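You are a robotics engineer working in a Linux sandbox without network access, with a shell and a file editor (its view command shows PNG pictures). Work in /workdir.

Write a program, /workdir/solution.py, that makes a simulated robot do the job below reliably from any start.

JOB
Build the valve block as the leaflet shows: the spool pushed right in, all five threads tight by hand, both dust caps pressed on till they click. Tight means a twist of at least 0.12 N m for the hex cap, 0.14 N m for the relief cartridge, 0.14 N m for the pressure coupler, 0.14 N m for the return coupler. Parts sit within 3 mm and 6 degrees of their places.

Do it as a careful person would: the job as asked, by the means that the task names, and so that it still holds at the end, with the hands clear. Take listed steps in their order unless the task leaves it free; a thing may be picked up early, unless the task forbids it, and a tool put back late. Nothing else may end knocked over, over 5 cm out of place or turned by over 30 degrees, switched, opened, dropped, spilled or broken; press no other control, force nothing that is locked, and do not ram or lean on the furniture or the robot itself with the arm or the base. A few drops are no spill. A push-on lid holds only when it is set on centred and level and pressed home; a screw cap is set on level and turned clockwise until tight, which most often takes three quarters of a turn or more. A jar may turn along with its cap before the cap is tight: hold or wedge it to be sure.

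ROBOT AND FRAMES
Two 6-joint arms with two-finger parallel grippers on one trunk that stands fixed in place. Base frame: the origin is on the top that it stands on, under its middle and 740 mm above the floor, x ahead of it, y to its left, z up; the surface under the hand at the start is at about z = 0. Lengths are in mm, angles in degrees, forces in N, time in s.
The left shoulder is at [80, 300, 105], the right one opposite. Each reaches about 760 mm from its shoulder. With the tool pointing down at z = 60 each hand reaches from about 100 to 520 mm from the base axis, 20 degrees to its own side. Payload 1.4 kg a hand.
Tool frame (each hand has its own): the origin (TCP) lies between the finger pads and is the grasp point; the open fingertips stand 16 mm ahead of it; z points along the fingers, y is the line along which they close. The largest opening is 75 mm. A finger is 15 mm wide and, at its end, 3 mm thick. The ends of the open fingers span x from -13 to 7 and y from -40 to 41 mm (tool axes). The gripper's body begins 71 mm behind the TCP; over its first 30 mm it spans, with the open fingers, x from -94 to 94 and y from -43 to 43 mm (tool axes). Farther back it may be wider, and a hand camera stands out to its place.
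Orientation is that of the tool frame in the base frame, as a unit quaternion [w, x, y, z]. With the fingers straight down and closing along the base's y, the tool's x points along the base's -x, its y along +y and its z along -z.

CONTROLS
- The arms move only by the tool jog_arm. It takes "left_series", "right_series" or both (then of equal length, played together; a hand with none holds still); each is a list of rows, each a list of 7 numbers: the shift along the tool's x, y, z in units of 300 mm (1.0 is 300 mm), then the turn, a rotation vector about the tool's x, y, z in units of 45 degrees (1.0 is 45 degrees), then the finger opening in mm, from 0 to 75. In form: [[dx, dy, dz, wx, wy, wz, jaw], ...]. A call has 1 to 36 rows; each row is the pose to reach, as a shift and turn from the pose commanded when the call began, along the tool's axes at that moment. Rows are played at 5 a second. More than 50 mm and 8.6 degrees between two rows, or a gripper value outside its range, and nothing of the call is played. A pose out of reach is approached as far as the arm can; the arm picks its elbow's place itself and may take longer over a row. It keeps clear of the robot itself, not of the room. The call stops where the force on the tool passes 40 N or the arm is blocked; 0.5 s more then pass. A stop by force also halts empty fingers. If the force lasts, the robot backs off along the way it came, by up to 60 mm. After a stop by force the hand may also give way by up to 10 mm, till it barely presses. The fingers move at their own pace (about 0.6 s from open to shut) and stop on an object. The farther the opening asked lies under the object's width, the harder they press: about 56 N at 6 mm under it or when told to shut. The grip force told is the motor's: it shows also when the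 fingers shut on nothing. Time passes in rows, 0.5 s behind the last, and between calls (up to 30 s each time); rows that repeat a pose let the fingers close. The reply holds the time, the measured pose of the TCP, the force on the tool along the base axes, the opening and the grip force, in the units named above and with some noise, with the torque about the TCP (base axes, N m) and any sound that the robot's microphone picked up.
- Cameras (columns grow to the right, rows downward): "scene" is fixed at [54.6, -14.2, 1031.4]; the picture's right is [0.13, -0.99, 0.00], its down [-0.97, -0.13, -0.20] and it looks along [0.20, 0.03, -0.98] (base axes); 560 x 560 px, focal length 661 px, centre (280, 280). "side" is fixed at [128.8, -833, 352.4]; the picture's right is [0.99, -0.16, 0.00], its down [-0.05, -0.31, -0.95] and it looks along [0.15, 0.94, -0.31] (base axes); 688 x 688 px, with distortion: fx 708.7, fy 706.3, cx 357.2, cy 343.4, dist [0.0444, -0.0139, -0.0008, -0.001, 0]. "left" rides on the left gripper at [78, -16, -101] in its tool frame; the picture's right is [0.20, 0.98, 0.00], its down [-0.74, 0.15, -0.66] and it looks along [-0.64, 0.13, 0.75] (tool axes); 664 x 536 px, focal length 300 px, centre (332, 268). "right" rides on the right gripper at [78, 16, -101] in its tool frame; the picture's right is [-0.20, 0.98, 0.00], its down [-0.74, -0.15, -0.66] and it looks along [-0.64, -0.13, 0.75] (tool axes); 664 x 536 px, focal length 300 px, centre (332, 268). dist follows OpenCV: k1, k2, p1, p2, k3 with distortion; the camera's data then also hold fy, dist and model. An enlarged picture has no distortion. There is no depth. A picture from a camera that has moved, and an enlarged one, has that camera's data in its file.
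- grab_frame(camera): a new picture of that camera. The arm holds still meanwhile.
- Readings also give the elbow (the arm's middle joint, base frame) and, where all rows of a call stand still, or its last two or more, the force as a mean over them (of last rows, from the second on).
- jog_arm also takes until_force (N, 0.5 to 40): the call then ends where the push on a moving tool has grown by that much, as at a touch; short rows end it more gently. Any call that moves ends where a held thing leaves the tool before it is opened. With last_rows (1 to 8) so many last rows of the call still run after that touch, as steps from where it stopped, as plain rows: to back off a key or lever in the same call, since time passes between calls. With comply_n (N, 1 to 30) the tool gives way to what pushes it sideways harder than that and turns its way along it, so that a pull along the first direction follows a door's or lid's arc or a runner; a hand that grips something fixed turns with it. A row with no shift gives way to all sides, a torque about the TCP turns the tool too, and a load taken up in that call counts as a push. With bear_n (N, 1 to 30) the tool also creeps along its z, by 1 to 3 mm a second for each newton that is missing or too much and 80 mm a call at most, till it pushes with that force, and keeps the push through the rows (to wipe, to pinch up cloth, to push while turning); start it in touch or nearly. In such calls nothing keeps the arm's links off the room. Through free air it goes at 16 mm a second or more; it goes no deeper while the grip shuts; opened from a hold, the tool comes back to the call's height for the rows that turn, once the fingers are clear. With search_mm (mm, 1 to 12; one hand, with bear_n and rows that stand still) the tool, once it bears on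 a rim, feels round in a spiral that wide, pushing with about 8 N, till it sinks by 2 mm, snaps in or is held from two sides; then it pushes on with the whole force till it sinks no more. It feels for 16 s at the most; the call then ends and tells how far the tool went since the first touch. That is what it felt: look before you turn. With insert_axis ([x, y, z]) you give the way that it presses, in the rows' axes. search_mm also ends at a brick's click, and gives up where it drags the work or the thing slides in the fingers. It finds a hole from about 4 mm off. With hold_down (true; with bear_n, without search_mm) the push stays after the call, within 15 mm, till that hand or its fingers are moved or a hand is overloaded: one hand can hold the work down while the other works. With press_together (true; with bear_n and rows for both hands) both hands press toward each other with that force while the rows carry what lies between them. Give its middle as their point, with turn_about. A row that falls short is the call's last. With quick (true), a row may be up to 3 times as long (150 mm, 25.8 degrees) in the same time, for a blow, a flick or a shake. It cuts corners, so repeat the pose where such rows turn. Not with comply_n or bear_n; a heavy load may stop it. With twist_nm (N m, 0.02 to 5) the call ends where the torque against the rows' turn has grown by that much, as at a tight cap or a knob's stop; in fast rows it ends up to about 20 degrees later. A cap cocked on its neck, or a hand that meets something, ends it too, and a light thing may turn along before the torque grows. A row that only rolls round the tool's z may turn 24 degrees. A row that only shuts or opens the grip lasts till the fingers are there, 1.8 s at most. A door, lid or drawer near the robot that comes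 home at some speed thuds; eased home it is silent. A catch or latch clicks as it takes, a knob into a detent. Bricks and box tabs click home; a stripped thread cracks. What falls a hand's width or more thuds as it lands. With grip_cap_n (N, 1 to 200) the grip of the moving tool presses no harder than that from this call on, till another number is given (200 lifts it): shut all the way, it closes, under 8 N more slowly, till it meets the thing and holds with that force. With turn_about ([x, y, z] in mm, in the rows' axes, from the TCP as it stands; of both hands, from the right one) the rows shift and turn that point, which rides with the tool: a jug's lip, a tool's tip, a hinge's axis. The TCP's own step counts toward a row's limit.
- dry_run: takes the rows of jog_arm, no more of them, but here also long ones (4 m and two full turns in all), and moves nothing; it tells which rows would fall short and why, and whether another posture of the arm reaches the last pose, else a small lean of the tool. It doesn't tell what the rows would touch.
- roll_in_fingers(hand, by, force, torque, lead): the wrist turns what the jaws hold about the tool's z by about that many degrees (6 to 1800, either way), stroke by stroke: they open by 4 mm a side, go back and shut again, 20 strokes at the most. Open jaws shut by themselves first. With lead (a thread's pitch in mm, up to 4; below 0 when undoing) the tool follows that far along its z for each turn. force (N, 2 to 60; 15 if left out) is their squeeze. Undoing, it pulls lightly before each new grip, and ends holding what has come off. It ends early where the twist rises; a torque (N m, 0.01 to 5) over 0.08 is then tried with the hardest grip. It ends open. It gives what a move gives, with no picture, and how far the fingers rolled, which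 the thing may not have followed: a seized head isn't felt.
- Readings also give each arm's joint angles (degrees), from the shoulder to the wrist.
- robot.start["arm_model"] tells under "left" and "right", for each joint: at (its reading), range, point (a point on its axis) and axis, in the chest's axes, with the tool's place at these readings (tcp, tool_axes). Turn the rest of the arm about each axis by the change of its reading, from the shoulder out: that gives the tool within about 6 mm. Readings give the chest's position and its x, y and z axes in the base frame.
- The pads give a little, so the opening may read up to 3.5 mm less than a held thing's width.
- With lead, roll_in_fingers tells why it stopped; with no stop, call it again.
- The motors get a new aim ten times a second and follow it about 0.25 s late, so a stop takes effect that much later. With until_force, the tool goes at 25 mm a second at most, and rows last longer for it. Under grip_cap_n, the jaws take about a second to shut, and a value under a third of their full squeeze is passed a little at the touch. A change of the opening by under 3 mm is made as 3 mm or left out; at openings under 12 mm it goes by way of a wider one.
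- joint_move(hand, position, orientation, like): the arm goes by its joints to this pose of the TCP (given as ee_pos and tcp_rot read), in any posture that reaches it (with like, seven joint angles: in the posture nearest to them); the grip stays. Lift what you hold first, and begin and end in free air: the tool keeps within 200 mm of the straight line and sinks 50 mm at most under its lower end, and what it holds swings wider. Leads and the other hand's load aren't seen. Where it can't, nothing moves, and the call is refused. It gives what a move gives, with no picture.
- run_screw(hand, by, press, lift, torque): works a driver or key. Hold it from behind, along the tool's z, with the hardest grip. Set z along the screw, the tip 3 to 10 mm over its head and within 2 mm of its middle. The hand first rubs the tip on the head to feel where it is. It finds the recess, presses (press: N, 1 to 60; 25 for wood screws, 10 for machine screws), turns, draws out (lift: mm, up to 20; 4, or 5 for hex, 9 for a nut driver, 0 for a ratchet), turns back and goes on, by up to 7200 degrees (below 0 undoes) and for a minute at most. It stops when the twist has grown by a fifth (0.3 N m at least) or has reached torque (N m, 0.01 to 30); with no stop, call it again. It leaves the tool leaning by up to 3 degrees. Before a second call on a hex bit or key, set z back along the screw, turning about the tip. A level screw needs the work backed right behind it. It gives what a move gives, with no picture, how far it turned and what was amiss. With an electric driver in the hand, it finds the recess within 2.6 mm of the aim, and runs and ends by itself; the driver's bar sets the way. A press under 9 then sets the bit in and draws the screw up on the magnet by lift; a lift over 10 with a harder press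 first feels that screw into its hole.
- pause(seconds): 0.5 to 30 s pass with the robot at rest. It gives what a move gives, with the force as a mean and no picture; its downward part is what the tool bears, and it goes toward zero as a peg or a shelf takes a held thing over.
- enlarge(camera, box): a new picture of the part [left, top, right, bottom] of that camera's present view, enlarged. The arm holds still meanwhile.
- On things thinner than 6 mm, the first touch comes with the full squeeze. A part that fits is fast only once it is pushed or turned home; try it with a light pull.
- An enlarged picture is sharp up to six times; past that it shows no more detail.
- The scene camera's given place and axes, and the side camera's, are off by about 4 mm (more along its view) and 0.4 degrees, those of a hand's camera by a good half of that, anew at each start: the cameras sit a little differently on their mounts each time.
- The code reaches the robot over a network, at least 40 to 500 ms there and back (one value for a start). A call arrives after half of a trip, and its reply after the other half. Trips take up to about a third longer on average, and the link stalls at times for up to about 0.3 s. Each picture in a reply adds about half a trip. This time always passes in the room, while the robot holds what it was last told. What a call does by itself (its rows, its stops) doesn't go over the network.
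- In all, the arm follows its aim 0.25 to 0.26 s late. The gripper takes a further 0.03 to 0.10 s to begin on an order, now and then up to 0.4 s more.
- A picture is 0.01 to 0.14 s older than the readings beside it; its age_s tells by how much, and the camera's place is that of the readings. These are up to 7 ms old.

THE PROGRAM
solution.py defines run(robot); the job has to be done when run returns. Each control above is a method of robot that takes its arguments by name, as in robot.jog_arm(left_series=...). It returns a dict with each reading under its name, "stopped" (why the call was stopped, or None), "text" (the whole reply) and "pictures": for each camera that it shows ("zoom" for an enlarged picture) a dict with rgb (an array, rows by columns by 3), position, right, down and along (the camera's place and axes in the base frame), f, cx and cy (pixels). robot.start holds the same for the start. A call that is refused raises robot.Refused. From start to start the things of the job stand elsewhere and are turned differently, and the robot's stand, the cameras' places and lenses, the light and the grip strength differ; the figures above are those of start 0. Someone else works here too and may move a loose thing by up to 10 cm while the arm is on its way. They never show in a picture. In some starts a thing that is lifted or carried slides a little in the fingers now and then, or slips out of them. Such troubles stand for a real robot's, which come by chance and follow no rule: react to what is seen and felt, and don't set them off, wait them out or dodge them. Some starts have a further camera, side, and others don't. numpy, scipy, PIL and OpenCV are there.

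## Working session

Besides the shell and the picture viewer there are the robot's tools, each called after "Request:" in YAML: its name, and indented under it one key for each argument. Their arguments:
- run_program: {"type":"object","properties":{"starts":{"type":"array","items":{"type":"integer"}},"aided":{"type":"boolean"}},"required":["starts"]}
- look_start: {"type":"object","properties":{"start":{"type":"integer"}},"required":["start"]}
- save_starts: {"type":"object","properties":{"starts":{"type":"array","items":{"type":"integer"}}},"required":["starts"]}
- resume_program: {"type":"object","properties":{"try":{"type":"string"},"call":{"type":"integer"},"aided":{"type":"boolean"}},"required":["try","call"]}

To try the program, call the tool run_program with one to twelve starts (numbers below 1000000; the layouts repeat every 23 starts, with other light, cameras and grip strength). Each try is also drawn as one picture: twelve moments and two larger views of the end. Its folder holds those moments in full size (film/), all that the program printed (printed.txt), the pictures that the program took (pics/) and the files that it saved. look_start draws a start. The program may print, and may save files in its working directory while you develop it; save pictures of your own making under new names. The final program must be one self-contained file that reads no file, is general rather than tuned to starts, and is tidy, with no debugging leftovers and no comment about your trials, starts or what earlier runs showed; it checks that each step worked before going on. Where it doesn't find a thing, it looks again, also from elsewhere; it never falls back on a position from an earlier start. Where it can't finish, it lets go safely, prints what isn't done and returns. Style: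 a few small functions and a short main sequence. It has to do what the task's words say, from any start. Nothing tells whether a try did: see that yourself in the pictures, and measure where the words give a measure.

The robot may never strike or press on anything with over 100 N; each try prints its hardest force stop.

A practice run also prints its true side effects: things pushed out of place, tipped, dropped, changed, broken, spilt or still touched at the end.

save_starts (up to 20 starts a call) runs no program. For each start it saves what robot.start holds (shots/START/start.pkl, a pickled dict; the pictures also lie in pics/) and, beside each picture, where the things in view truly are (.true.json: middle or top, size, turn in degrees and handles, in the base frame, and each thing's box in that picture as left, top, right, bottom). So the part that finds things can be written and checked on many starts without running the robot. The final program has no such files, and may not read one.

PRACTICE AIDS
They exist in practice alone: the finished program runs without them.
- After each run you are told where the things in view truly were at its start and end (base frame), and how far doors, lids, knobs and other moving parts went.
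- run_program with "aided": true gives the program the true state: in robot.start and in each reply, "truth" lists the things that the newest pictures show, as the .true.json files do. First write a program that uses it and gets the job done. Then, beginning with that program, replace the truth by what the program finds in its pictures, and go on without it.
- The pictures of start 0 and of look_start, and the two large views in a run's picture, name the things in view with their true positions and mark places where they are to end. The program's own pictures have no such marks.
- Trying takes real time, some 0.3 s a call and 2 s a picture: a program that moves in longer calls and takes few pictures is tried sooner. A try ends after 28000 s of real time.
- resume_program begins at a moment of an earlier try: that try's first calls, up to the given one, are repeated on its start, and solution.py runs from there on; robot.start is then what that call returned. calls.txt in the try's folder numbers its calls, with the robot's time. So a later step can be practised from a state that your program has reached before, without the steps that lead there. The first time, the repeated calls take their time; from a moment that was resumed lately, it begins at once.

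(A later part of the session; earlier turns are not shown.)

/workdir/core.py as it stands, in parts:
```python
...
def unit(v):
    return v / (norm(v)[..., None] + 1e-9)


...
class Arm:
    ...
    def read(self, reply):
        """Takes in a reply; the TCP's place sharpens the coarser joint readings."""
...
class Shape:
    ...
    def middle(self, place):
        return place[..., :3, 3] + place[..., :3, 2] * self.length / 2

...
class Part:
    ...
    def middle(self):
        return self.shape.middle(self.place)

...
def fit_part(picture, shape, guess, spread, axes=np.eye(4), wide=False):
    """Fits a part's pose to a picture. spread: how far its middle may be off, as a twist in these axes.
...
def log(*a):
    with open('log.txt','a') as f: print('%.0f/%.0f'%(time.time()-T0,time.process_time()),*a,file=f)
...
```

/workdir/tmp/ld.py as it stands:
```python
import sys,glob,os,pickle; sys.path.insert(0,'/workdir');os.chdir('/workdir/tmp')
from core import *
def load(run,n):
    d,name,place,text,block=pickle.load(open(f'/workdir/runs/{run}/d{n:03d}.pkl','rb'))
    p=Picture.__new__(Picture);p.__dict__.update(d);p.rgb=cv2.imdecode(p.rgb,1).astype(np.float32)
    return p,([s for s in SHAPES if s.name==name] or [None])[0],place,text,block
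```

Request:
run_program:
  starts: [115,116,117,118,119,120,121,122]
  aided: true

```text
start 115: the program ran to its end; ended at 2192 s after 987 calls; force stops 0; side effects: none; picture: runs/017_start115/film.png
truly, at the start (base frame, mm): poppet middle [389.0, 129.0, 9.0], turned -5.0 degrees; poppet spring middle [403.0, 54.0, 8.0], turned 37.0 degrees; poppet middle [198.0, -43.0, 9.0], turned -176.0 degrees; poppet spring middle [195.0, 34.0, 7.0], turned 87.0 degrees; control spool middle [225.0, -218.0, 23.0], turned 180.0 degrees; hex cap middle [325.0, 252.0, 18.0], turned -90.0 degrees; hex cap middle [380.0, 198.0, 10.0], turned 44.0 degrees; relief cartridge middle [140.0, 18.0, 13.0], turned 26.0 degrees; pressure coupler middle [280.0, -345.0, 12.0], turned 114.0 degrees; return coupler middle [409.0, -194.0, 14.0], turned -2.0 degrees; dust cap middle [174.0, 306.0, 9.0], turned 26.0 degrees; dust cap middle [222.0, 357.0, 11.0], turned 74.0 degrees; valve block middle [275.0, 30.0, 34.0], turned -90.0 degrees; leaflet middle [597.0, 7.0, 133.0], turned -72.0 degrees; seal box middle [703.0, 445.0, 30.0], turned -100.0 degrees; carton middle [695.0, -480.0, 55.0], turned -89.0 degrees
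truly, at the end (base frame, mm): poppet middle [247.0, 32.0, 27.0], turned -133.0 degrees; poppet spring middle [247.0, 32.0, 44.0], turned -59.0 degrees; control spool middle [275.0, -28.0, 38.0], turned 0.0 degrees; hex cap middle [247.0, 82.0, 62.0], turned -170.0 degrees; hex cap middle [247.0, 32.0, 62.0], turned 70.0 degrees; relief cartridge middle [247.0, -20.0, 69.0], turned 80.0 degrees; pressure coupler middle [304.0, 60.0, 72.0], turned -160.0 degrees; return coupler middle [304.0, 0.0, 77.0], turned -130.0 degrees; dust cap middle [304.0, 60.0, 88.0], turned -169.0 degrees; dust cap middle [304.0, 0.0, 105.0], turned -31.0 degrees
hex cap at CV1: the hex cap at CV1 doesn't go in

start 116: the program ran to its end; ended at 2277 s after 1171 calls; force stops 0; side effects: none; picture: runs/017_start116/film.png
truly, at the start (base frame, mm): poppet middle [139.0, -38.0, 9.0], turned 157.0 degrees; poppet spring middle [406.0, 174.0, 8.0], turned -120.0 degrees; poppet middle [138.0, -124.0, 9.0], turned -49.0 degrees; poppet spring middle [181.0, 1.0, 8.0], turned -114.0 degrees; control spool middle [225.0, -218.0, 23.0], turned 180.0 degrees; hex cap middle [394.0, 304.0, 10.0], turned 140.0 degrees; hex cap middle [383.0, 58.0, 10.0], turned -27.0 degrees; relief cartridge middle [376.0, -343.0, 13.0], turned 173.0 degrees; pressure coupler middle [379.0, -12.0, 12.0], turned 165.0 degrees; return coupler middle [394.0, -116.0, 14.0], turned -156.0 degrees; dust cap middle [147.0, 377.0, 9.0], turned -38.0 degrees; dust cap middle [398.0, 238.0, 11.0], turned -40.0 degrees; valve block middle [275.0, 30.0, 34.0], turned -90.0 degrees; leaflet middle [577.0, -21.0, 133.0], turned -98.0 degrees; seal box middle [703.0, 445.0, 30.0], turned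 -100.0 degrees; carton middle [695.0, -480.0, 55.0], turned -89.0 degrees
truly, at the end (base frame, mm): poppet middle [247.0, 32.0, 27.0], turned 139.0 degrees; poppet spring middle [246.0, 32.0, 44.0], turned 135.0 degrees; poppet middle [247.0, 83.0, 27.0], turned -127.0 degrees; poppet spring middle [248.0, 82.0, 44.0], turned -39.0 degrees; control spool middle [275.0, -28.0, 38.0], turned 180.0 degrees; hex cap middle [247.0, 82.0, 62.0], turned 55.0 degrees; hex cap middle [247.0, 32.0, 62.0], turned -163.0 degrees; relief cartridge middle [247.0, -20.0, 69.0], turned -139.0 degrees; pressure coupler middle [304.0, 60.0, 72.0], turned -9.0 degrees; return coupler middle [304.0, 0.0, 77.0], turned -156.0 degrees; dust cap middle [304.0, 60.0, 88.0], turned 79.0 degrees; dust cap middle [304.0, 0.0, 105.0], turned -78.0 degrees; valve block middle [275.0, 30.0, 34.0], turned -90.0 degrees
solution.py:1342: RuntimeWarning: invalid value encountered in arccos
  log("  move", arm.name, round(cost), direct, "pitch", np.degrees(np.arccos(-tool[:3, 2] @ part.place[:3, 2])).round()) #dbg
hex cap at CV1: the hex cap at CV1 doesn't go in
hex cap at CV1: the hex cap at CV1 doesn't go in
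hex cap at CV2: the hex cap at CV2 doesn't go in
return coupler at T: the return coupler isn't where it was

start 117: the program ran to its end; ended at 6524 s after 2912 calls; force stops 1, the hardest at 44 N; side effects: none; picture: runs/017_start117/film.png
truly, at the start (base frame, mm): poppet middle [354.0, 42.0, 9.0], turned 59.0 degrees; poppet spring middle [145.0, 125.0, 8.0], turned -104.0 degrees; poppet middle [356.0, 180.0, 9.0], turned 18.0 degrees; poppet spring middle [269.0, 384.0, 8.0], turned -65.0 degrees; control spool middle [225.0, -168.0, 23.0], turned 180.0 degrees; hex cap middle [371.0, 333.0, 10.0], turned -58.0 degrees; hex cap middle [429.0, 205.0, 10.0], turned -96.0 degrees; relief cartridge middle [285.0, -74.0, 15.0], turned 160.0 degrees; pressure coupler middle [392.0, 130.0, 12.0], turned 176.0 degrees; return coupler middle [152.0, -77.0, 14.0], turned -20.0 degrees; dust cap middle [137.0, 390.0, 9.0], turned -121.0 degrees; dust cap middle [435.0, 329.0, 11.0], turned 118.0 degrees; leaflet middle [571.0, 115.0, 133.0], turned -91.0 degrees; valve block middle [275.0, 80.0, 34.0], turned -90.0 degrees; carton middle [695.0, -430.0, 55.0], turned -89.0 degrees; seal box middle [703.0, 495.0, 30.0], turned -100.0 degrees
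truly, at the end (base frame, mm): poppet middle [247.0, 82.0, 27.0], turned 22.0 degrees; poppet spring middle [248.0, 133.0, 44.0], turned -70.0 degrees; poppet middle [248.0, 132.0, 27.0], turned -18.0 degrees; poppet spring middle [247.0, 82.0, 44.0], turned -71.0 degrees; control spool middle [284.0, -52.0, 14.0], turned 167.0 degrees; hex cap middle [247.0, 82.0, 62.0], turned -110.0 degrees; hex cap middle [247.0, 132.0, 62.0], turned -40.0 degrees; relief cartridge middle [247.0, 30.0, 69.0], turned 78.0 degrees; pressure coupler middle [392.0, 130.0, 12.0], turned 176.0 degrees; return coupler middle [152.0, -77.0, 14.0], turned -20.0 degrees; dust cap middle [137.0, 390.0, 9.0], turned -121.0 degrees; dust cap middle [435.0, 329.0, 11.0], turned 118.0 degrees; valve block middle [275.0, 80.0, 34.0], turned -90.0 degrees
poppet at CV2: neither hand can take the poppet to its place
solution.py:1342: RuntimeWarning: invalid value encountered in arccos
  log("  move", arm.name, round(cost), direct, "pitch", np.degrees(np.arccos(-tool[:3, 2] @ part.place[:3, 2])).round()) #dbg
poppet at CV2: the fingers missed the poppet
poppet at CV2: neither hand can take the poppet to its place
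poppet at CV2: neither hand can take the poppet to its place
poppet at CV2: the fingers missed the poppet
poppet at CV2: the fingers missed the poppet
poppet at CV2: the poppet isn't where it was
poppet at CV2: the poppet isn't where it was
spring at CV2: the left arm was stopped: stopped in row 1 (left hand): the force on the tool passed its limit at 44 N (the readings are from after the stop); the commanded pose is now the measured one
spring at CV2: the left arm was stopped: it fell short
spool at the side bore: the spool at the side bore doesn't go in
spool at the side bore: neither hand can take the spool to its place
spool at the side bore: neither hand can take the spool to its place
spool at the side bore: neither hand can take the spool to its place
spool at the side bore: neither hand can take the spool to its place
spool at the side bore: neither hand can take the spool to its place
spool at the side bore: neither hand can take the spool to its place
spool at the side bore: neither hand can take the spool to its place
spool at the side bore: neither hand can take the spool to its place
spool at the side bore: neither hand can take the spool to its place
spool at the side bore: neither hand can take the spool to its place
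spool at the side bore: neither hand can take the spool to its place
Giving up: the spool at the side bore could not be fitted. Not done: spool at the side bore, pressure coupler at P, return coupler at T, red dust cap at P, blue dust cap at T.

start 118: the program ran to its end; ended at 2614 s after 1216 calls; force stops 0; side effects: none; picture: runs/017_start118/film.png
truly, at the start (base frame, mm): poppet middle [157.0, 141.0, 9.0], turned 149.0 degrees; poppet spring middle [378.0, 108.0, 8.0], turned 127.0 degrees; poppet middle [222.0, -75.0, 9.0], turned 118.0 degrees; poppet spring middle [277.0, -73.0, 7.0], turned 169.0 degrees; control spool middle [225.0, -218.0, 23.0], turned 180.0 degrees; hex cap middle [376.0, 282.0, 10.0], turned 86.0 degrees; hex cap middle [375.0, 152.0, 10.0], turned -173.0 degrees; relief cartridge middle [127.0, 1.0, 13.0], turned -80.0 degrees; pressure coupler middle [276.0, -212.0, 12.0], turned -24.0 degrees; return coupler middle [412.0, -93.0, 14.0], turned 21.0 degrees; dust cap middle [204.0, 335.0, 9.0], turned 66.0 degrees; dust cap middle [145.0, 280.0, 11.0], turned -72.0 degrees; leaflet middle [590.0, 79.0, 133.0], turned -87.0 degrees; valve block middle [275.0, 30.0, 34.0], turned -90.0 degrees; seal box middle [703.0, 445.0, 30.0], turned -100.0 degrees; carton middle [695.0, -480.0, 55.0], turned -89.0 degrees
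truly, at the end (base frame, mm): poppet middle [247.0, 82.0, 27.0], turned 138.0 degrees; poppet spring middle [247.0, 83.0, 44.0], turned 14.0 degrees; poppet middle [247.0, 32.0, 27.0], turned 132.0 degrees; control spool middle [275.0, -28.0, 38.0], turned -180.0 degrees; hex cap middle [247.0, 82.0, 62.0], turned -4.0 degrees; hex cap middle [247.0, 32.0, 62.0], turned -99.0 degrees; relief cartridge middle [247.0, -20.0, 69.0], turned 109.0 degrees; pressure coupler middle [304.0, 60.0, 72.0], turned -126.0 degrees; return coupler middle [304.0, 0.0, 77.0], turned -136.0 degrees; dust cap middle [304.0, 60.0, 88.0], turned -41.0 degrees; dust cap middle [304.0, 0.0, 105.0], turned 89.0 degrees; valve block middle [275.0, 30.0, 34.0], turned -90.0 degrees
poppet at CV2: the poppet isn't where it was
poppet at CV2: the poppet isn't where it was
solution.py:1342: RuntimeWarning: invalid value encountered in arccos
  log("  move", arm.name, round(cost), direct, "pitch", np.degrees(np.arccos(-tool[:3, 2] @ part.place[:3, 2])).round()) #dbg
hex cap at CV2: the hex cap at CV2 doesn't go in
pressure coupler at P: the left arm was stopped: stopped in row 3 (left hand): the held thing left the tool; the commanded pose is now the measured one

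start 119: the program ran to its end; ended at 2137 s after 947 calls; force stops 0; side effects: none; picture: runs/017_start119/film.png
truly, at the start (base frame, mm): poppet middle [109.0, 18.0, 9.0], turned 98.0 degrees; poppet spring middle [318.0, 344.0, 8.0], turned -175.0 degrees; poppet middle [348.0, 196.0, 9.0], turned -160.0 degrees; poppet spring middle [320.0, 247.0, 8.0], turned 33.0 degrees; control spool middle [175.0, -168.0, 23.0], turned 180.0 degrees; hex cap middle [403.0, 277.0, 10.0], turned 36.0 degrees; hex cap middle [222.0, 203.0, 11.0], turned -140.0 degrees; relief cartridge middle [341.0, -49.0, 13.0], turned -173.0 degrees; pressure coupler middle [348.0, 60.0, 12.0], turned 144.0 degrees; return coupler middle [181.0, -68.0, 14.0], turned 41.0 degrees; dust cap middle [164.0, 406.0, 9.0], turned -114.0 degrees; dust cap middle [208.0, 477.0, 11.0], turned 46.0 degrees; leaflet middle [494.0, 29.0, 133.0], turned -89.0 degrees; carton middle [645.0, -430.0, 55.0], turned -89.0 degrees; valve block middle [225.0, 80.0, 34.0], turned -90.0 degrees; seal box middle [653.0, 495.0, 30.0], turned -100.0 degrees
truly, at the end (base frame, mm): poppet middle [197.0, 82.0, 27.0], turned 118.0 degrees; poppet spring middle [198.0, 133.0, 44.0], turned 44.0 degrees; poppet middle [197.0, 132.0, 27.0], turned -116.0 degrees; poppet spring middle [197.0, 83.0, 44.0], turned -19.0 degrees; control spool middle [225.0, 22.0, 38.0], turned 0.0 degrees; hex cap middle [197.0, 132.0, 62.0], turned 0.0 degrees; hex cap middle [197.0, 82.0, 62.0], turned -81.0 degrees; relief cartridge middle [197.0, 30.0, 69.0], turned -30.0 degrees; pressure coupler middle [254.0, 110.0, 72.0], turned 93.0 degrees; return coupler middle [254.0, 50.0, 77.0], turned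 -152.0 degrees; dust cap middle [254.0, 110.0, 88.0], turned 113.0 degrees; dust cap middle [254.0, 50.0, 105.0], turned -55.0 degrees; valve block middle [225.0, 80.0, 34.0], turned -90.0 degrees
hex cap at CV2: the hex cap at CV2 doesn't go in

start 120: the program ran to its end; ended at 2097 s after 933 calls; force stops 0; side effects: none; picture: runs/017_start120/film.png
truly, at the start (base frame, mm): poppet middle [335.0, 205.0, 9.0], turned 145.0 degrees; poppet spring middle [374.0, 84.0, 8.0], turned -44.0 degrees; poppet middle [413.0, 83.0, 9.0], turned -142.0 degrees; poppet spring middle [134.0, -48.0, 8.0], turned -128.0 degrees; control spool middle [225.0, -318.0, 23.0], turned 180.0 degrees; hex cap middle [168.0, 187.0, 10.0], turned 49.0 degrees; hex cap middle [377.0, 131.0, 10.0], turned 24.0 degrees; relief cartridge middle [455.0, -229.0, 13.0], turned -95.0 degrees; pressure coupler middle [144.0, -227.0, 12.0], turned -72.0 degrees; return coupler middle [135.0, -137.0, 14.0], turned 171.0 degrees; dust cap middle [184.0, 310.0, 9.0], turned -28.0 degrees; dust cap middle [238.0, 279.0, 11.0], turned 31.0 degrees; valve block middle [275.0, -70.0, 34.0], turned -90.0 degrees; leaflet middle [571.0, 45.0, 133.0], turned -95.0 degrees; seal box middle [703.0, 345.0, 30.0], turned -100.0 degrees; seal box middle [695.0, 480.0, 30.0], turned -94.0 degrees
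truly, at the end (base frame, mm): poppet middle [247.0, -68.0, 27.0], turned 95.0 degrees; poppet spring middle [247.0, -67.0, 44.0], turned -75.0 degrees; poppet middle [247.0, -18.0, 27.0], turned 166.0 degrees; poppet spring middle [247.0, -17.0, 44.0], turned -174.0 degrees; control spool middle [275.0, -128.0, 38.0], turned 180.0 degrees; hex cap middle [247.0, -18.0, 62.0], turned -111.0 degrees; hex cap middle [247.0, -68.0, 62.0], turned -25.0 degrees; relief cartridge middle [247.0, -120.0, 69.0], turned -160.0 degrees; pressure coupler middle [304.0, -40.0, 72.0], turned 79.0 degrees; return coupler middle [304.0, -100.0, 77.0], turned -11.0 degrees; dust cap middle [304.0, -40.0, 88.0], turned 119.0 degrees; dust cap middle [304.0, -100.0, 105.0], turned 130.0 degrees; valve block middle [275.0, -70.0, 34.0], turned -90.0 degrees
solution.py:1342: RuntimeWarning: invalid value encountered in arccos
  log("  move", arm.name, round(cost), direct, "pitch", np.degrees(np.arccos(-tool[:3, 2] @ part.place[:3, 2])).round()) #dbg

start 121: the program ran to its end; ended at 1142 s after 571 calls; force stops 1, the hardest at 40 N; side effects: none; picture: runs/017_start121/film.png
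truly, at the start (base frame, mm): poppet middle [289.0, -139.0, 9.0], turned 130.0 degrees; poppet spring middle [401.0, -303.0, 8.0], turned 179.0 degrees; poppet middle [313.0, 69.0, 9.0], turned -99.0 degrees; poppet spring middle [304.0, 115.0, 8.0], turned 72.0 degrees; control spool middle [225.0, -518.0, 23.0], turned 180.0 degrees; hex cap middle [325.0, -48.0, 18.0], turned -90.0 degrees; hex cap middle [325.0, -102.0, 18.0], turned -90.0 degrees; relief cartridge middle [385.0, -392.0, 13.0], turned -118.0 degrees; pressure coupler middle [424.0, -566.0, 12.0], turned 84.0 degrees; return coupler middle [95.0, -461.0, 14.0], turned -21.0 degrees; dust cap middle [153.0, -14.0, 9.0], turned 92.0 degrees; dust cap middle [200.0, 62.0, 11.0], turned 37.0 degrees; leaflet middle [541.0, -272.0, 133.0], turned -93.0 degrees; valve block middle [275.0, -270.0, 34.0], turned -90.0 degrees; seal box middle [695.0, 280.0, 30.0], turned -94.0 degrees; clip box middle [545.0, 600.0, 30.0], turned -99.0 degrees
truly, at the end (base frame, mm): poppet spring middle [401.0, -303.0, 8.0], turned 179.0 degrees; poppet spring middle [304.0, 115.0, 8.0], turned 72.0 degrees; control spool middle [225.0, -518.0, 23.0], turned 180.0 degrees; hex cap middle [325.0, -48.0, 18.0], turned -90.0 degrees; hex cap middle [325.0, -102.0, 18.0], turned -90.0 degrees; relief cartridge middle [385.0, -392.0, 13.0], turned -118.0 degrees; pressure coupler middle [424.0, -566.0, 12.0], turned 84.0 degrees; return coupler middle [95.0, -461.0, 14.0], turned -21.0 degrees; dust cap middle [153.0, -14.0, 9.0], turned 92.0 degrees; dust cap middle [200.0, 62.0, 11.0], turned 37.0 degrees; valve block middle [275.0, -270.0, 34.0], turned -90.0 degrees
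poppet at CV2: the poppet isn't where it was
poppet at CV2: the fingers missed the poppet
poppet at CV2: the poppet isn't where it was
poppet at CV2: the fingers missed the poppet
poppet at CV2: the fingers missed the poppet
poppet at CV2: the fingers missed the poppet
poppet at CV2: the fingers missed the poppet
poppet at CV2: the fingers missed the poppet
poppet at CV2: the fingers missed the poppet
poppet at CV2: the fingers missed the poppet
poppet at CV2: the fingers missed the poppet
solution.py:1342: RuntimeWarning: invalid value encountered in arccos
  log("  move", arm.name, round(cost), direct, "pitch", np.degrees(np.arccos(-tool[:3, 2] @ part.place[:3, 2])).round()) #dbg
poppet at CV2: the fingers missed the poppet
Giving up: the poppet at CV2 could not be fitted. Not done: poppet at CV2, spring at CV1, spring at CV2, hex cap at CV1, hex cap at CV2, relief cartridge at RV, spool at the side bore, pressure coupler at P, return coupler at T, red dust cap at P, blue dust cap at T.

start 122: the program ran to its end; ended at 1816 s after 895 calls; force stops 0; side effects: none; picture: runs/017_start122/film.png
truly, at the start (base frame, mm): poppet middle [391.0, 10.0, 9.0], turned -19.0 degrees; poppet spring middle [327.0, 42.0, 8.0], turned -102.0 degrees; poppet middle [181.0, 223.0, 9.0], turned -110.0 degrees; poppet spring middle [341.0, 281.0, 8.0], turned 47.0 degrees; control spool middle [225.0, -318.0, 23.0], turned 180.0 degrees; hex cap middle [325.0, 152.0, 18.0], turned -90.0 degrees; hex cap middle [379.0, 52.0, 10.0], turned 145.0 degrees; relief cartridge middle [466.0, -234.0, 13.0], turned 114.0 degrees; pressure coupler middle [380.0, -147.0, 12.0], turned 53.0 degrees; return coupler middle [113.0, -145.0, 14.0], turned -41.0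 degrees; dust cap middle [72.0, 97.0, 9.0], turned -97.0 degrees; dust cap middle [109.0, 162.0, 11.0], turned -40.0 degrees; valve block middle [275.0, -70.0, 34.0], turned -90.0 degrees; leaflet middle [533.0, 49.0, 133.0], turned -85.0 degrees; seal box middle [703.0, 345.0, 30.0], turned -100.0 degrees; seal box middle [695.0, 480.0, 30.0], turned -94.0 degrees
truly, at the end (base frame, mm): poppet middle [247.0, -17.0, 27.0], turned -33.0 degrees; poppet spring middle [247.0, -18.0, 44.0], turned -74.0 degrees; poppet middle [247.0, -68.0, 27.0], turned 168.0 degrees; poppet spring middle [247.0, -67.0, 44.0], turned 10.0 degrees; control spool middle [275.0, -128.0, 38.0], turned 180.0 degrees; hex cap middle [247.0, -18.0, 62.0], turned 148.0 degrees; hex cap middle [247.0, -68.0, 62.0], turned 109.0 degrees; relief cartridge middle [247.0, -120.0, 69.0], turned 73.0 degrees; pressure coupler middle [304.0, -40.0, 72.0], turned 70.0 degrees; return coupler middle [304.0, -100.0, 77.0], turned -151.0 degrees; dust cap middle [304.0, -40.0, 88.0], turned -175.0 degrees; dust cap middle [304.0, -100.0, 105.0], turned -169.0 degrees; valve block middle [275.0, -70.0, 34.0], turned -90.0 degrees
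solution.py:1342: RuntimeWarning: invalid value encountered in arccos
  log("  move", arm.name, round(cost), direct, "pitch", np.degrees(np.arccos(-tool[:3, 2] @ part.place[:3, 2])).round()) #dbg
spring at CV2: the left arm can't follow that line
```

```bash
cd /workdir; awk 'NR%4==0' tmp/mem.txt | head -12 | tr '\n' ';'; echo; for s in 115 116 117 118 119 120 121 122; do echo $s $(grep -m1 memory runs/017_start$s/log.txt) $(tail -1 runs/017_start$s/log.txt) $(grep -c '!! short' runs/017_start$s/log.txt) $(grep -c '!! view' runs/017_start$s/log.txt) $(grep -c '!! re' runs/017_start$s/log.txt); done; tmp/L 017_start121 140 | sed -n '/ part /,$p' | grep -v -e guess -e survey | cut -d' ' -f2- | head -90
```

```text
21:39:04 1414 34 7.89;21:47:05 1576 34 0.66;21:55:05 1664 34 1.12;22:03:05 1717 34 0.90;22:11:05 1464 30 0.17;22:19:05 1485 30 0.33;22:27:05 1454 30 0.26;22:35:05 1247 23 0.15;22:43:05 892 14 0.26;22:51:05 535 7 0.26;22:59:06 532 6 0.08;23:07:06 585 6 0.23;
115 614/116 memory 313 3806/193 end 4 2 0
116 486/105 memory 312 4250/189 end 1 0 0
117 992/188 memory 323 10060/1648 end 14 3 0
118 979/170 memory 319 4513/311 end 3 0 0
119 464/94 memory 310 3801/173 end 0 0 0
120 494/102 memory 301 3629/164 end 0 0 0
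121 446/95 memory 314 1805/295 end 0 2 0
122 466/106 memory 310 3182/176 end 2 0 0
part relief cartridge 0.89 0.76 [122.4 110.4 13.6] 90 [0.4 0.4 0.6]
part hex cap 0.62 0.68 [-169.1 50.2 18.3] 0 [-1.1 0.2 0.3]
part spring 0.6 0.58 [32.1 126.1 7.] 2 [-0.9 0.1 -1.]
part poppet 0.34 0.45 [-129.9 14.3 10.1] 1 [1.1 0.3 1.1]
part spool 0.74 0.54 [247.7 -49.3 22.9] 90 [-0.3 0.7 -0.1]
part red dust cap 0.86 0.79 [-257.5 -121.6 9.6] 1 [-1.5 0.4 0.6]
part blue dust cap 0.63 0.45 [-333.2 -74.1 11.3] 1 [-1.2 0.9 0.3]
part spring 0.71 0.68 [-384.8 30.2 6.5] 1 [0.2 1.2 -1.5]
part poppet 0.28 0.4 [-338.5 38.5 9.5] 0 [0.5 0.5 0.5]
part hex cap 0.73 0.8 [-221.3 50.6 18.] 0 [0.7 0.6 -0.]
part poppet 0.17 0.18 [-286.4 40.9 24.9] 178 [52.6 2.9 15.9]
part poppet 0.16 0.16 [-285.9 9.2 25.] 2 [53.1 -28.8 16.]
part return coupler 0.97 0.61 [190.2 -178.8 15.6] 88 [-0.8 1.2 1.6]
part pressure coupler 0.28 0.32 [296.7 148.5 10.] 91 [0.7 -0.5 -2.]
memory 314
== poppet at CV1
rivals [('popp', 3, 0.35, 0.51), ('popp', 175, 0.22, 0.3), ('popp', 89, 0.14, 0.08)]
#50 poppet 0.51
direct right 48.07443942046558
move right 48 True pitch 15.0
#51 pre 0.91
pre 0.91 [-0.2 0.6 -0.1]
grip 13.9 15.1
#52 hand 0.90
in hand 0.9 [-0.3 -0.2 0.4] 0.6 13.9
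#53 block 0.85
register 0.85 [-1. 0.1 -0.4]
#54 hand 0.89
in hand 0.89 [0. 0. 0.3] 0.4 13.9
set_in -5.8 2.6
above [0.4 -0.4 2.9 0.4 0.2]
feed F 0 stride 4 sway 0 [0.6 -0.6 -2.6 -0.3 -0.2] [0.6, -0.4, -0.4]
feed F 0 stride 4.4 sway 0 [0.1 -0.7 -7.6 -0. -0.] [1.7, 0.4, -0.1]
#55 block 0.83
register 0.83 [-0.2 0.1 0.2]
#56 hand 0.82
in hand 0.82 [-0.3 -0.1 0.4] 0.5 13.9
set_in 7.7 0.4
#57 block 0.81
register 0.81 [-1. -0.1 0.3]
#58 port 0.45
look_in [0.45, 0.28] [11.7 1.4 2.5] [([-52, -28, 27], 0), ([-339, 38, 9], 0)]
#59 block 0.87
register 0.87 [0.4 0.3 0.5]
#60 down 0.67
inside 0.6666666666666666 [([-52, -28, 27], 0)]
== poppet at CV2
rivals [('popp', 3, 0.37, 0.52), ('popp', 175, 0.24, 0.33), ('hex ', 179, 0.17, 0.13)]
#61 poppet 0.52
direct right 51.8280052015194
move right 52 True pitch 15.0
#62 pre 0.07
pre 0.07 [-0. -0.1 -0.]
!! setback the poppet isn't where it was
rivals [('popp', 3, 0.1, 0.09), ('popp', 86, 0.09, 0.08), ('popp', 93, 0.07, 0.08)]
#63 poppet 0.09
rivals [('popp', 2, 0.14, 0.28), ('popp', 89, 0.11, 0.09), ('pres', 90, 0.11, 0.05)]
#64 poppet 0.28
direct right 49.172240777488156
move right 49 True pitch 0.0
#65 pre 0.33
pre 0.33 [1.3 -3.5 0.1]
grip 0.0 15.1
!! setback the fingers missed the poppet
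rivals [('pres', 93, 0.15, 0.08), ('popp', 177, 0.13, 0.13), ('popp', 0, 0.12, 0.11)]
#66 pressure coupler 0.08
rivals [('popp', 3, 0.15, 0.28), ('pres', 87, 0.14, 0.06), ('pres', 90, 0.08, 0.03)]
#67 poppet 0.28
direct right 48.62671328583276
move right 49 True pitch 0.0
#68 pre 0.29
pre 0.29 [-0.1 -2.5 0.1]
!! setback the poppet isn't where it was
rivals [('popp', 3, 0.13, 0.15), ('popp', 178, 0.12, 0.12), ('pres', 89, 0.12, 0.07)]
#69 poppet 0.15
#70 tile
rivals [('popp', 0, 0.3, 0.49), ('popp', 179, 0.21, 0.33), ('popp', 88, 0.16, 0.15)]
#71 poppet 0.49
rivals [('hex ', 1, 0.38, 0.26), ('hex ', 178, 0.16, 0.1), ('hex ', 64, 0.16, 0.07)]
#72 hex cap 0.26
rivals [('blue', 0, 0.15, 0.11), ('blue', 62, 0.13, 0.09), ('blue', 62, 0.13, 0.07)]
#73 blue dust cap 0.11
rivals [('popp', 179, 0.12, 0.1), ('popp', 89, 0.11, 0.09), ('popp', 89, 0.1, 0.07)]
#74 poppet 0.10
rivals [('popp', 3, 0.43, 0.58), ('popp', 174, 0.29, 0.38), ('popp', 90, 0.17, 0.1)]
#75 poppet 0.58
direct right 40.015656305225306
move right 40 True pitch 30.0
#76 pre 0.77
pre 0.77 [1.7 -0.4 0.3]
```

```bash
cd /workdir; tmp/L 017_start121 140 | sed -n '/#76 pre/,$p' | grep -v -e guess -e survey -e rivals -e direct| cut -d' ' -f2- | tr '\n' ';' | cut -c1-2500; tmp/S 017_start121 4 400 61 62 64 65 70 71 75 76; tail -1 runs/017_start121/calls.txt
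```

```text
#76 pre 0.77;pre 0.77 [1.7 -0.4 0.3];grip 0.0 15.1;!! setback the fingers missed the poppet;#77 poppet 0.59;move right 36 True pitch 30.0;#78 pre 0.75;pre 0.75 [2.2 -0.8 -0.3];grip 0.2 15.1;!! setback the fingers missed the poppet;#79 poppet 0.58;move right 38 True pitch 30.0;#80 pre 0.90;pre 0.9 [-0.2 -0.2 -1.2];grip 0.6 15.1;!! setback the fingers missed the poppet;#81 poppet 0.60;move right 39 True pitch 30.0;#82 pre 0.74;pre 0.74 [0.8 -1.9 0.];grip 0.0 15.1;!! setback the fingers missed the poppet;#83 poppet 0.62;move right 39 True pitch 30.0;#84 pre 0.77;pre 0.77 [1.1 -0.3 0.2];grip 0.0 15.1;!! setback the fingers missed the poppet;#85 tile;#86 pressure coupler 0.07;#87 hex cap 0.10;#88 hex cap 0.07;#89 tile;#90 hex cap 0.10;#91 hex cap 0.11;#92 hex cap 0.04;#93 tile;#94 blue dust cap 0.47;#95 blue dust cap 0.09;#96 blue dust cap 0.07;#97 hex cap 0.10;#98 blue dust cap 0.07;#99 hex cap 0.06;#100 tile;#101 pressure coupler 0.08;#102 hex cap 0.10;#103 poppet 0.19;#104 pressure coupler 0.12;#105 tile;#106 tile;#107 hex cap 0.06;#108 tile;#109 tile;#110 tile;#111 tile;#112 blue dust cap 0.09;#113 tile;#114 tile;#115 blue dust cap 0.09;#116 tile;#117 pressure coupler 0.11;#118 blue dust cap 0.15;#119 pressure coupler 0.07;#120 tile;#121 poppet 0.47;#122 poppet 0.20;#123 tile;#124 tile;#125 tile;#126 tile;#127 tile;#128 tile;#129 poppet 0.13;#130 poppet 0.62;move right 47 True pitch 30.0;#131 pre 0.73;pre 0.73 [1.8 -0.8 -0.2];grip 0.2 15.1;!! setback the fingers missed the poppet;#132 tile;#133 hex cap 0.17;#134 hex cap 0.28;#135 hex cap 0.08;#136 tile;#137 blue dust cap 0.49;#138 hex cap 0.57;#139 blue dust cap 0.09;#140 blue dust cap 0.06;#141 tile;#142 hex cap 0.15;#143 blue dust cap 0.09;#144 pressure coupler 0.09;#145 tile;#146 hex cap 0.11;#147 pressure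 coupler 0.12;#148 tile;#149 spring 0.63;#150 blue dust cap 0.09;#151 tile;#152 blue dust cap 0.09;#153 tile;#154 blue dust cap 0.12;#155 blue dust cap 0.11;#156 blue dust cap 0.08;#157 blue dust cap 0.08;#158 blue dust cap 0.05;#159 tile;#160 tile;#161 blue dust cap 0.14;#162 tile;#163 hex cap 0.08;#164 tile;#165 pressure coupler 0.13;#166 pressure coupler 0.17;#167 pressure coupler 0.15;#168 tile;#169 hex cap 0.07;#170 tile;#171 poppet 0.48;#172 tile;#173 tile;#174 tile;#175 hex cap 0.07;#176 hex cap 0.06;#177 tile;!! view failed right [138.6 -16.1 131. 80.4 -1.5 34.2];#178 tile;#179 tile;#180 tile;#181 tile;#182 tile;#183 hex cap 0.14;#184 tile;#185 tile;#186 tile;#187 tile;#188 hex cap 0.27;#189 pre
571 1142.1 s jog_arm
```

View /workdir/tmp/o.png

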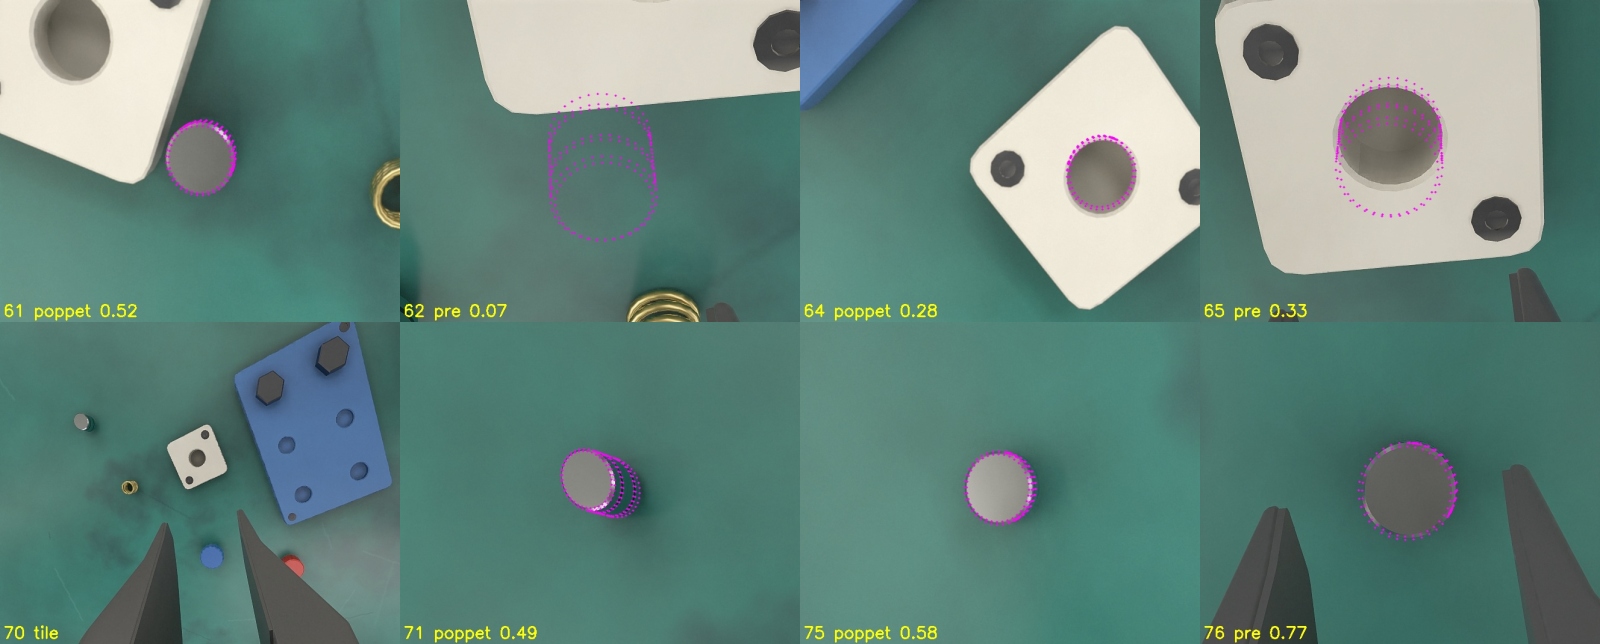

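```bash
cd /workdir; cat > tmp/x11.py <<'E'
from ld import *
import re
for s in sys.argv[1:]:
    run='017_start'+s;out=[]
    L=open(f'/workdir/runs/{run}/log.txt').read()
    for n,met in re.findall(r'#(\d+) pre (\S+)',L):
        if float(met)<.45: continue
        p,sh,place,t,block=load(run,int(n))
        pl,m=fit_part(p,sh,place,(5,5,6,1.5,1.5,3),wide=True)
        d=sh.middle(pl)-sh.middle(place);sight=unit(sh.middle(place)-p.camera[:3,3])
        out.append('%s %s%d,%d: %.1f (%.2f>%.2f)'%(n,sh.name[:4],*sh.middle(place)[:2]//10,d@sight,float(met),m))
    print(s,'; '.join(out[:17]))
E
cd tmp; (python3 x11.py 121 115 116 119 & python3 x11.py 120 122 118 117; wait)
```

```text
121 51 popp29,-15: -0.1 (0.91>0.91); 76 popp38,12: 4.1 (0.77>0.90); 78 popp38,12: 5.2 (0.75>0.89); 80 popp37,13: 0.9 (0.90>0.90); 82 popp38,13: 2.9 (0.74>0.76); 84 popp39,13: 4.7 (0.77>0.88); 131 popp40,12: 5.3 (0.73>0.85); 228 popp40,13: 5.0 (0.72>0.85)
115 72 popp39,12: -0.3 (0.87>0.89); 83 popp19,-5: -0.2 (0.79>0.81); 94 spri40,5: 4.6 (0.76>0.79); 105 spri19,3: 2.0 (0.67>0.68); 116 hex 32,25: 0.1 (0.78>0.79); 128 hex 17,-9: 0.2 (0.78>0.77); 142 hex 38,19: 0.1 (0.78>0.77); 154 reli14,1: 0.3 (0.78>0.79); 166 spoo22,-22: 0.1 (0.70>0.69); 175 pres28,-35: 0.0 (0.51>0.49); 187 retu41,-20: -0.3 (0.66>0.68); 199 red 17,30: -1.0 (0.71>0.67); 208 blue22,35: -1.2 (0.50>0.55)
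116 59 popp14,-13: 0.1 (0.87>0.85); 70 popp14,-5: 0.2 (0.80>0.85); 81 spri18,-1: 3.1 (0.84>0.85); 92 spri41,16: 4.9 (0.78>0.81); 103 hex 40,29: -0.1 (0.88>0.89); 115 hex 15,-2: 0.0 (0.84>0.84); 127 hex 41,29: 0.1 (0.89>0.90); 139 hex 38,5: -0.3 (0.81>0.84); 151 hex 11,-4: 0.1 (0.81>0.80); 165 reli38,-35: 0.0 (0.84>0.83); 177 spoo23,-23: -0.1 (0.74>0.73); 186 pres38,-2: -0.3 (0.72>0.71); 210 retu41,-17: 0.0 (0.73>0.73); 226 red 15,37: -0.1 (0.70>0.70); 235 blue40,23: -0.5 (0.57>0.60)
119 51 popp34,20: 0.2 (0.87>0.89); 62 popp11,2: 0.2 (0.88>0.87); 73 spri31,35: 3.4 (0.86>0.85); 84 spri32,25: 2.5 (0.84>0.85); 95 hex 40,28: 0.0 (0.89>0.87); 107 hex 22,21: -0.1 (0.86>0.86); 119 hex 41,34: 0.0 (0.91>0.91); 131 reli34,-4: -0.0 (0.85>0.84); 143 spoo17,-16: 0.0 (0.75>0.74); 152 pres34,6: 0.1 (0.73>0.71); 156 pres10,2: 0.7 (0.61>0.70); 168 retu18,-6: -1.7 (0.69>0.72); 182 red 16,41: -0.4 (0.79>0.77); 191 blue20,48: 0.0 (0.58>0.59)
120 57 popp41,8: 0.1 (0.86>0.85); 68 popp33,21: 0.0 (0.90>0.90); 79 spri13,-5: 0.8 (0.87>0.86); 90 spri37,8: 6.8 (0.76>0.78); 101 hex 17,19: -0.0 (0.81>0.83); 113 hex 38,13: -0.1 (0.74>0.74); 125 reli45,-23: 0.1 (0.88>0.87); 137 spoo22,-32: 0.2 (0.62>0.61); 146 pres14,-23: -0.5 (0.67>0.67); 150 pres43,-38: -0.2 (0.78>0.77); 162 retu14,-14: -0.6 (0.63>0.65); 174 red 18,31: -1.5 (0.65>0.62); 195 blue30,-10: -0.1 (0.57>0.57)
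122 56 popp38,1: 0.1 (0.89>0.91); 67 popp17,22: -0.1 (0.79>0.79); 78 spri32,4: 3.0 (0.74>0.77); 89 spri33,28: 6.9 (0.71>0.73); 95 spri24,28: 4.0 (0.74>0.76); 106 hex 32,15: -0.4 (0.70>0.72); 118 hex 37,5: 0.1 (0.79>0.78); 130 reli46,-24: -0.0 (0.73>0.72); 134 reli47,-39: 0.1 (0.84>0.83); 146 spoo22,-32: 0.1 (0.63>0.62); 155 pres37,-15: -0.3 (0.56>0.54); 159 pres39,-43: -0.1 (0.69>0.68); 171 retu11,-15: 0.1 (0.70>0.70); 183 red 7,9: 0.2 (0.73>0.74)
118 135 popp16,13: 0.1 (0.85>0.85); 191 popp14,-9: 0.3 (0.88>0.87); 202 spri38,10: 3.9 (0.80>0.84); 213 spri27,-8: 0.8 (0.67>0.66); 218 spri8,-8: 1.1 (0.78>0.79); 229 hex 37,28: 0.1 (0.81>0.82); 243 hex 37,15: -0.1 (0.84>0.85); 255 hex 11,10: 0.0 (0.79>0.79); 267 reli13,-1: -0.1 (0.78>0.76); 271 reli12,-3: 0.1 (0.77>0.76); 283 spoo22,-22: 0.4 (0.67>0.66); 292 pres27,-22: -0.4 (0.61>0.61); 307 retu41,-10: -0.5 (0.65>0.68); 319 red 20,33: -0.1 (0.74>0.75)
117 146 popp35,17: 0.3 (0.84>0.85); 288 popp34,3: 0.2 (0.83>0.83); 299 spri14,11: 3.6 (0.74>0.79); 310 spri26,37: 2.6 (0.76>0.78); 312 spri26,37: 1.2 (0.74>0.77); 314 spri26,37: 3.5 (0.75>0.78); 318 spri34,43: 5.3 (0.79>0.82); 329 hex 42,20: 0.1 (0.75>0.75); 343 hex 36,32: 0.2 (0.83>0.84); 355 reli28,-8: -0.0 (0.72>0.73); 367 spoo22,-18: -0.2 (0.72>0.70)
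```

```bash
cd /workdir; grep -B3 -A3 -e 'stop:' runs/017_start121/log.txt | cut -c1-250 | head -20; grep calibrate runs/017_start121/log.txt | cut -c1-100; grep -h '!! short' runs/017_start1*/log.txt | sed 's/  */ /g' | cut -c1-330 | head -12;  tmp/S 017_start121 3 560 78 80 82
```

```text
1621/273     rivals [('popp', 90, 0.16, 0.12), ('pres', 89, 0.14, 0.09), ('hex ', 63, 0.13, 0.09)]
1621/273      #225 poppet 0.12
1621/273 survey [501.4 436.4   0. ] 14 98 22
1624/273     stop: stopped in row 8 (left hand): the force on the tool passed its limit at 40 N (the readings are from after the stop); the commanded pose is now the mea []
1625/273 !! view failed left [  38.2   47.    58.3   44.     1.3 -103.8]
1629/274     rivals [('spri', 90, 0.11, 0.09), ('spoo', 89, 0.1, 0.05), ('spri', 91, 0.09, 0.07)]
1629/274      #226 spring 0.09
28/7   calibrate left 0.87 [ -3.8 -14.4   3.9  -1.7  -1.7  -0.9]
32/7   calibrate left 0.73 [ 1.  -0.3  0.5 -0.3  0.2 -0.2]
36/7   calibrate left 0.78 [ 0.7 -2.1  1.1  0.4  0.2  0.1]
40/8   calibrate left 0.62 [ 0.4 -2.   1.8 -0.1 -0.1 -0.4]
45/8   calibrate left 0.8 [-1.9  2.5 -1.3  0.7 -0.   0. ]
48/9   calibrate left 0.76 [ 0.2  1.   0.7  0.1 -0.1  0.1]
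55/9   calibrate left 0.63 [ 0.2 -1.3  0.6 -0.   0.1  0. ]
59/9   calibrate left 0.88 [ 1.4  0.  -2.2 -0.   0.  -0.1]
67/10   calibrate right 0.8 [ 7.  -6.8  1.2 -1.  -2.1  0.8]
72/10   calibrate right 0.78 [-6.4  0.5 -0.7 -0.1 -0.1 -0.2]
76/10   calibrate right 0.8 [-0.1 -0.4  0.  -0.4 -0.5 -0.2]
82/11   calibrate right 0.79 [-1.2 -2.7 -0.  -1.2  0.   0.3]
86/11   calibrate right 0.79 [-1.1 -0.8  0.6 -0.2  0.  -0.1]
92/12   calibrate right 0.86 [ 1.3 -1.2 -0.1 -0.  -0.4 -0.3]
96/12   calibrate right 0.76 [ 1.3  0.   0.4  0.1 -0.2  0.2]
99/12   calibrate right 0.77 [-0.1 -1.5 -1.2 -0.5 -0.2  0.3]
579/112 !! short [-116.5 13.8 127. 80.9 -1.7 36.9] [-108.9 10.1 123.1 81.9 -2.1 34.2] [0. 0. 0. 0. 0. 0.] time: 320.2|left_ee_pos: [211.2, 303.6, 373.6]|left_tcp_rot: [0.46, -0.012, 0.888, 0.003]|left_force: [-0.3, -2.7, -2.3]|left_ft_torque: [0.01, -0.08, 0.07]|left_opening: 75.0|left_finger_force: 0.1|left_joint angles: [-2.7,
593/114 !! short [ 0.4 -35.5 74.5 85.3 0.4 -0.4] [ 24.4 -31.5 80.2 87.4 20.9 13.9] [0. 0. 0. 0. 0. 0.] time: 328.5|left_ee_pos: [211.2, 303.6, 373.9]|left_tcp_rot: [0.46, -0.012, 0.888, 0.003]|left_force: [0.0, -1.7, -2.1]|left_ft_torque: [0.01, -0.06, 0.06]|left_opening: 75.0|left_finger_force: 0.0|left_joint angles: [-2.8, -34
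599/114 !! short [-88. -14.6 137.2 70.8 2.5 -28.6] [-79.8 -16.6 131.4 72.2 1.7 -25.7] [0. 0. 0. 0. 0. 0.] time: 334.2|left_ee_pos: [58.2, 174.0, 76.9]|left_tcp_rot: [-0.048, 0.453, 0.889, 0.039]|left_force: [0.2, -1.0, 2.0]|left_ft_torque: [0.04, -0.05, -0.04]|left_opening: 75.0|left_finger_force: 0.0|left_joint angles: [79.8, -
3806/193 !! short [ 0.4 -35.5 74.5 85.3 0.4 -0.4] [ 4.9 -35.3 74.5 84.6 3.6 1.6] [0. 0. 0. 0. 0. 0.] time: 2192.1|left_ee_pos: [210.9, 303.7, 378.1]|left_tcp_rot: [0.471, -0.011, 0.882, -0.001]|left_force: [0.7, -2.2, -0.1]|left_ft_torque: [0.01, -0.06, 0.09]|left_opening: 33.6|left_finger_force: 0.0|left_joint angles: [-4.9, -3
1914/135 !! short [-61.7 12.8 97.1 67.3 10.2 79.1] [-60.6 13.4 97.6 68.1 6. 78.9] [ 0. -0.1 -0.1 0. -0. -0. ] time: 976.8|left_ee_pos: [242.8, 27.8, 86.6]|left_tcp_rot: [0.016, 0.937, 0.345, -0.05]|left_force: [1.6, 4.3, -2.7]|left_ft_torque: [0.0, -0.17, 0.03]|left_opening: 21.3|left_finger_force: 27.7|left_joint angles: [60.6,
2055/388 !! short [ 26.5 -21. 150.9 24.7 11. 20.4] [ 26. -23. 148.5 29. 11.4 20.1] [0. 0. 0. 0. 0. 0.] time: 1208.2|left_ee_pos: [263.3, 379.2, 20.3]|left_tcp_rot: [0.24, -0.029, 0.97, -0.003]|left_force: [-8.4, -1.4, 19.9]|left_ft_torque: [-0.26, -0.32, -0.21]|left_opening: 26.7|left_finger_force: 0.3|left_joint angles: [-26.0,
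2056/388 !! short [ 26.8 -20.9 151.4 23.5 11. 20.4] [ 26.6 -23. 148.6 28.8 12.1 20.1] [0. 0. 0. 0. 0. 0.] time: 1209.1|left_ee_pos: [263.3, 379.3, 20.0]|left_tcp_rot: [0.243, -0.032, 0.969, -0.007]|left_force: [-9.0, 0.1, 22.2]|left_ft_torque: [-0.25, -0.29, -0.26]|left_opening: 26.7|left_finger_force: 0.4|left_joint angles: [-2
2057/388 !! short [ 25.7 -20.7 151.7 22.6 10.2 20.4] [ 26.4 -23.2 148.8 28.6 11.9 20.2] [0. 0. 0. 0. 0. 0.] time: 1209.9|left_ee_pos: [263.4, 379.3, 19.8]|left_tcp_rot: [0.244, -0.03, 0.969, -0.005]|left_force: [-13.9, 0.2, 26.4]|left_ft_torque: [-0.37, -0.52, -0.28]|left_opening: 26.7|left_finger_force: 0.0|left_joint angles: [
2057/388 !! short [ 25.1 -20.3 151.9 21.8 9.5 20.4] [ 26. -23.3 148.8 28.6 11.3 20. ] [0. 0. 0. 0. 0. 0.] time: 1210.7|left_ee_pos: [263.5, 379.3, 19.9]|left_tcp_rot: [0.243, -0.028, 0.97, -0.001]|left_force: [-16.2, 1.1, 28.6]|left_ft_torque: [-0.39, -0.57, -0.35]|left_opening: 26.4|left_finger_force: 0.7|left_joint angles: [-2
2090/396 !! short [ 27.5 -20.2 150.4 26. 16.8 32.3] [ 28.1 -22.5 148.3 30.1 16.5 32. ] [0. 0. 0. 0. 0. 0.] time: 1234.5|left_ee_pos: [263.1, 380.3, 20.3]|left_tcp_rot: [0.249, 0.063, 0.966, -0.018]|left_force: [-8.1, -1.2, 18.2]|left_ft_torque: [0.28, -0.34, 0.11]|left_opening: 26.4|left_finger_force: 0.0|left_joint angles: [-28
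2091/396 !! short [ 27.4 -19.9 150.8 25. 16.8 32.3] [ 28. -22.4 148.2 30.1 16.4 31.9] [0. 0. 0. 0. 0. 0.] time: 1235.3|left_ee_pos: [263.2, 380.3, 20.1]|left_tcp_rot: [0.249, 0.062, 0.966, -0.018]|left_force: [-12.0, -1.5, 20.8]|left_ft_torque: [0.39, -0.39, 0.06]|left_opening: 26.1|left_finger_force: 0.2|left_joint angles: [-28
2091/396 !! short [ 27.3 -19.6 151.2 24. 16.8 32.3] [ 28. -22.4 148.2 30.1 16.4 31.9] [0. 0. 0. 0. 0. 0.] time: 1236.1|left_ee_pos: [263.3, 380.4, 20.1]|left_tcp_rot: [0.249, 0.063, 0.966, -0.018]|left_force: [-13.6, -2.5, 23.9]|left_ft_torque: [0.41, -0.43, 0.13]|left_opening: 26.1|left_finger_force: 0.1|left_joint angles: [-28
```

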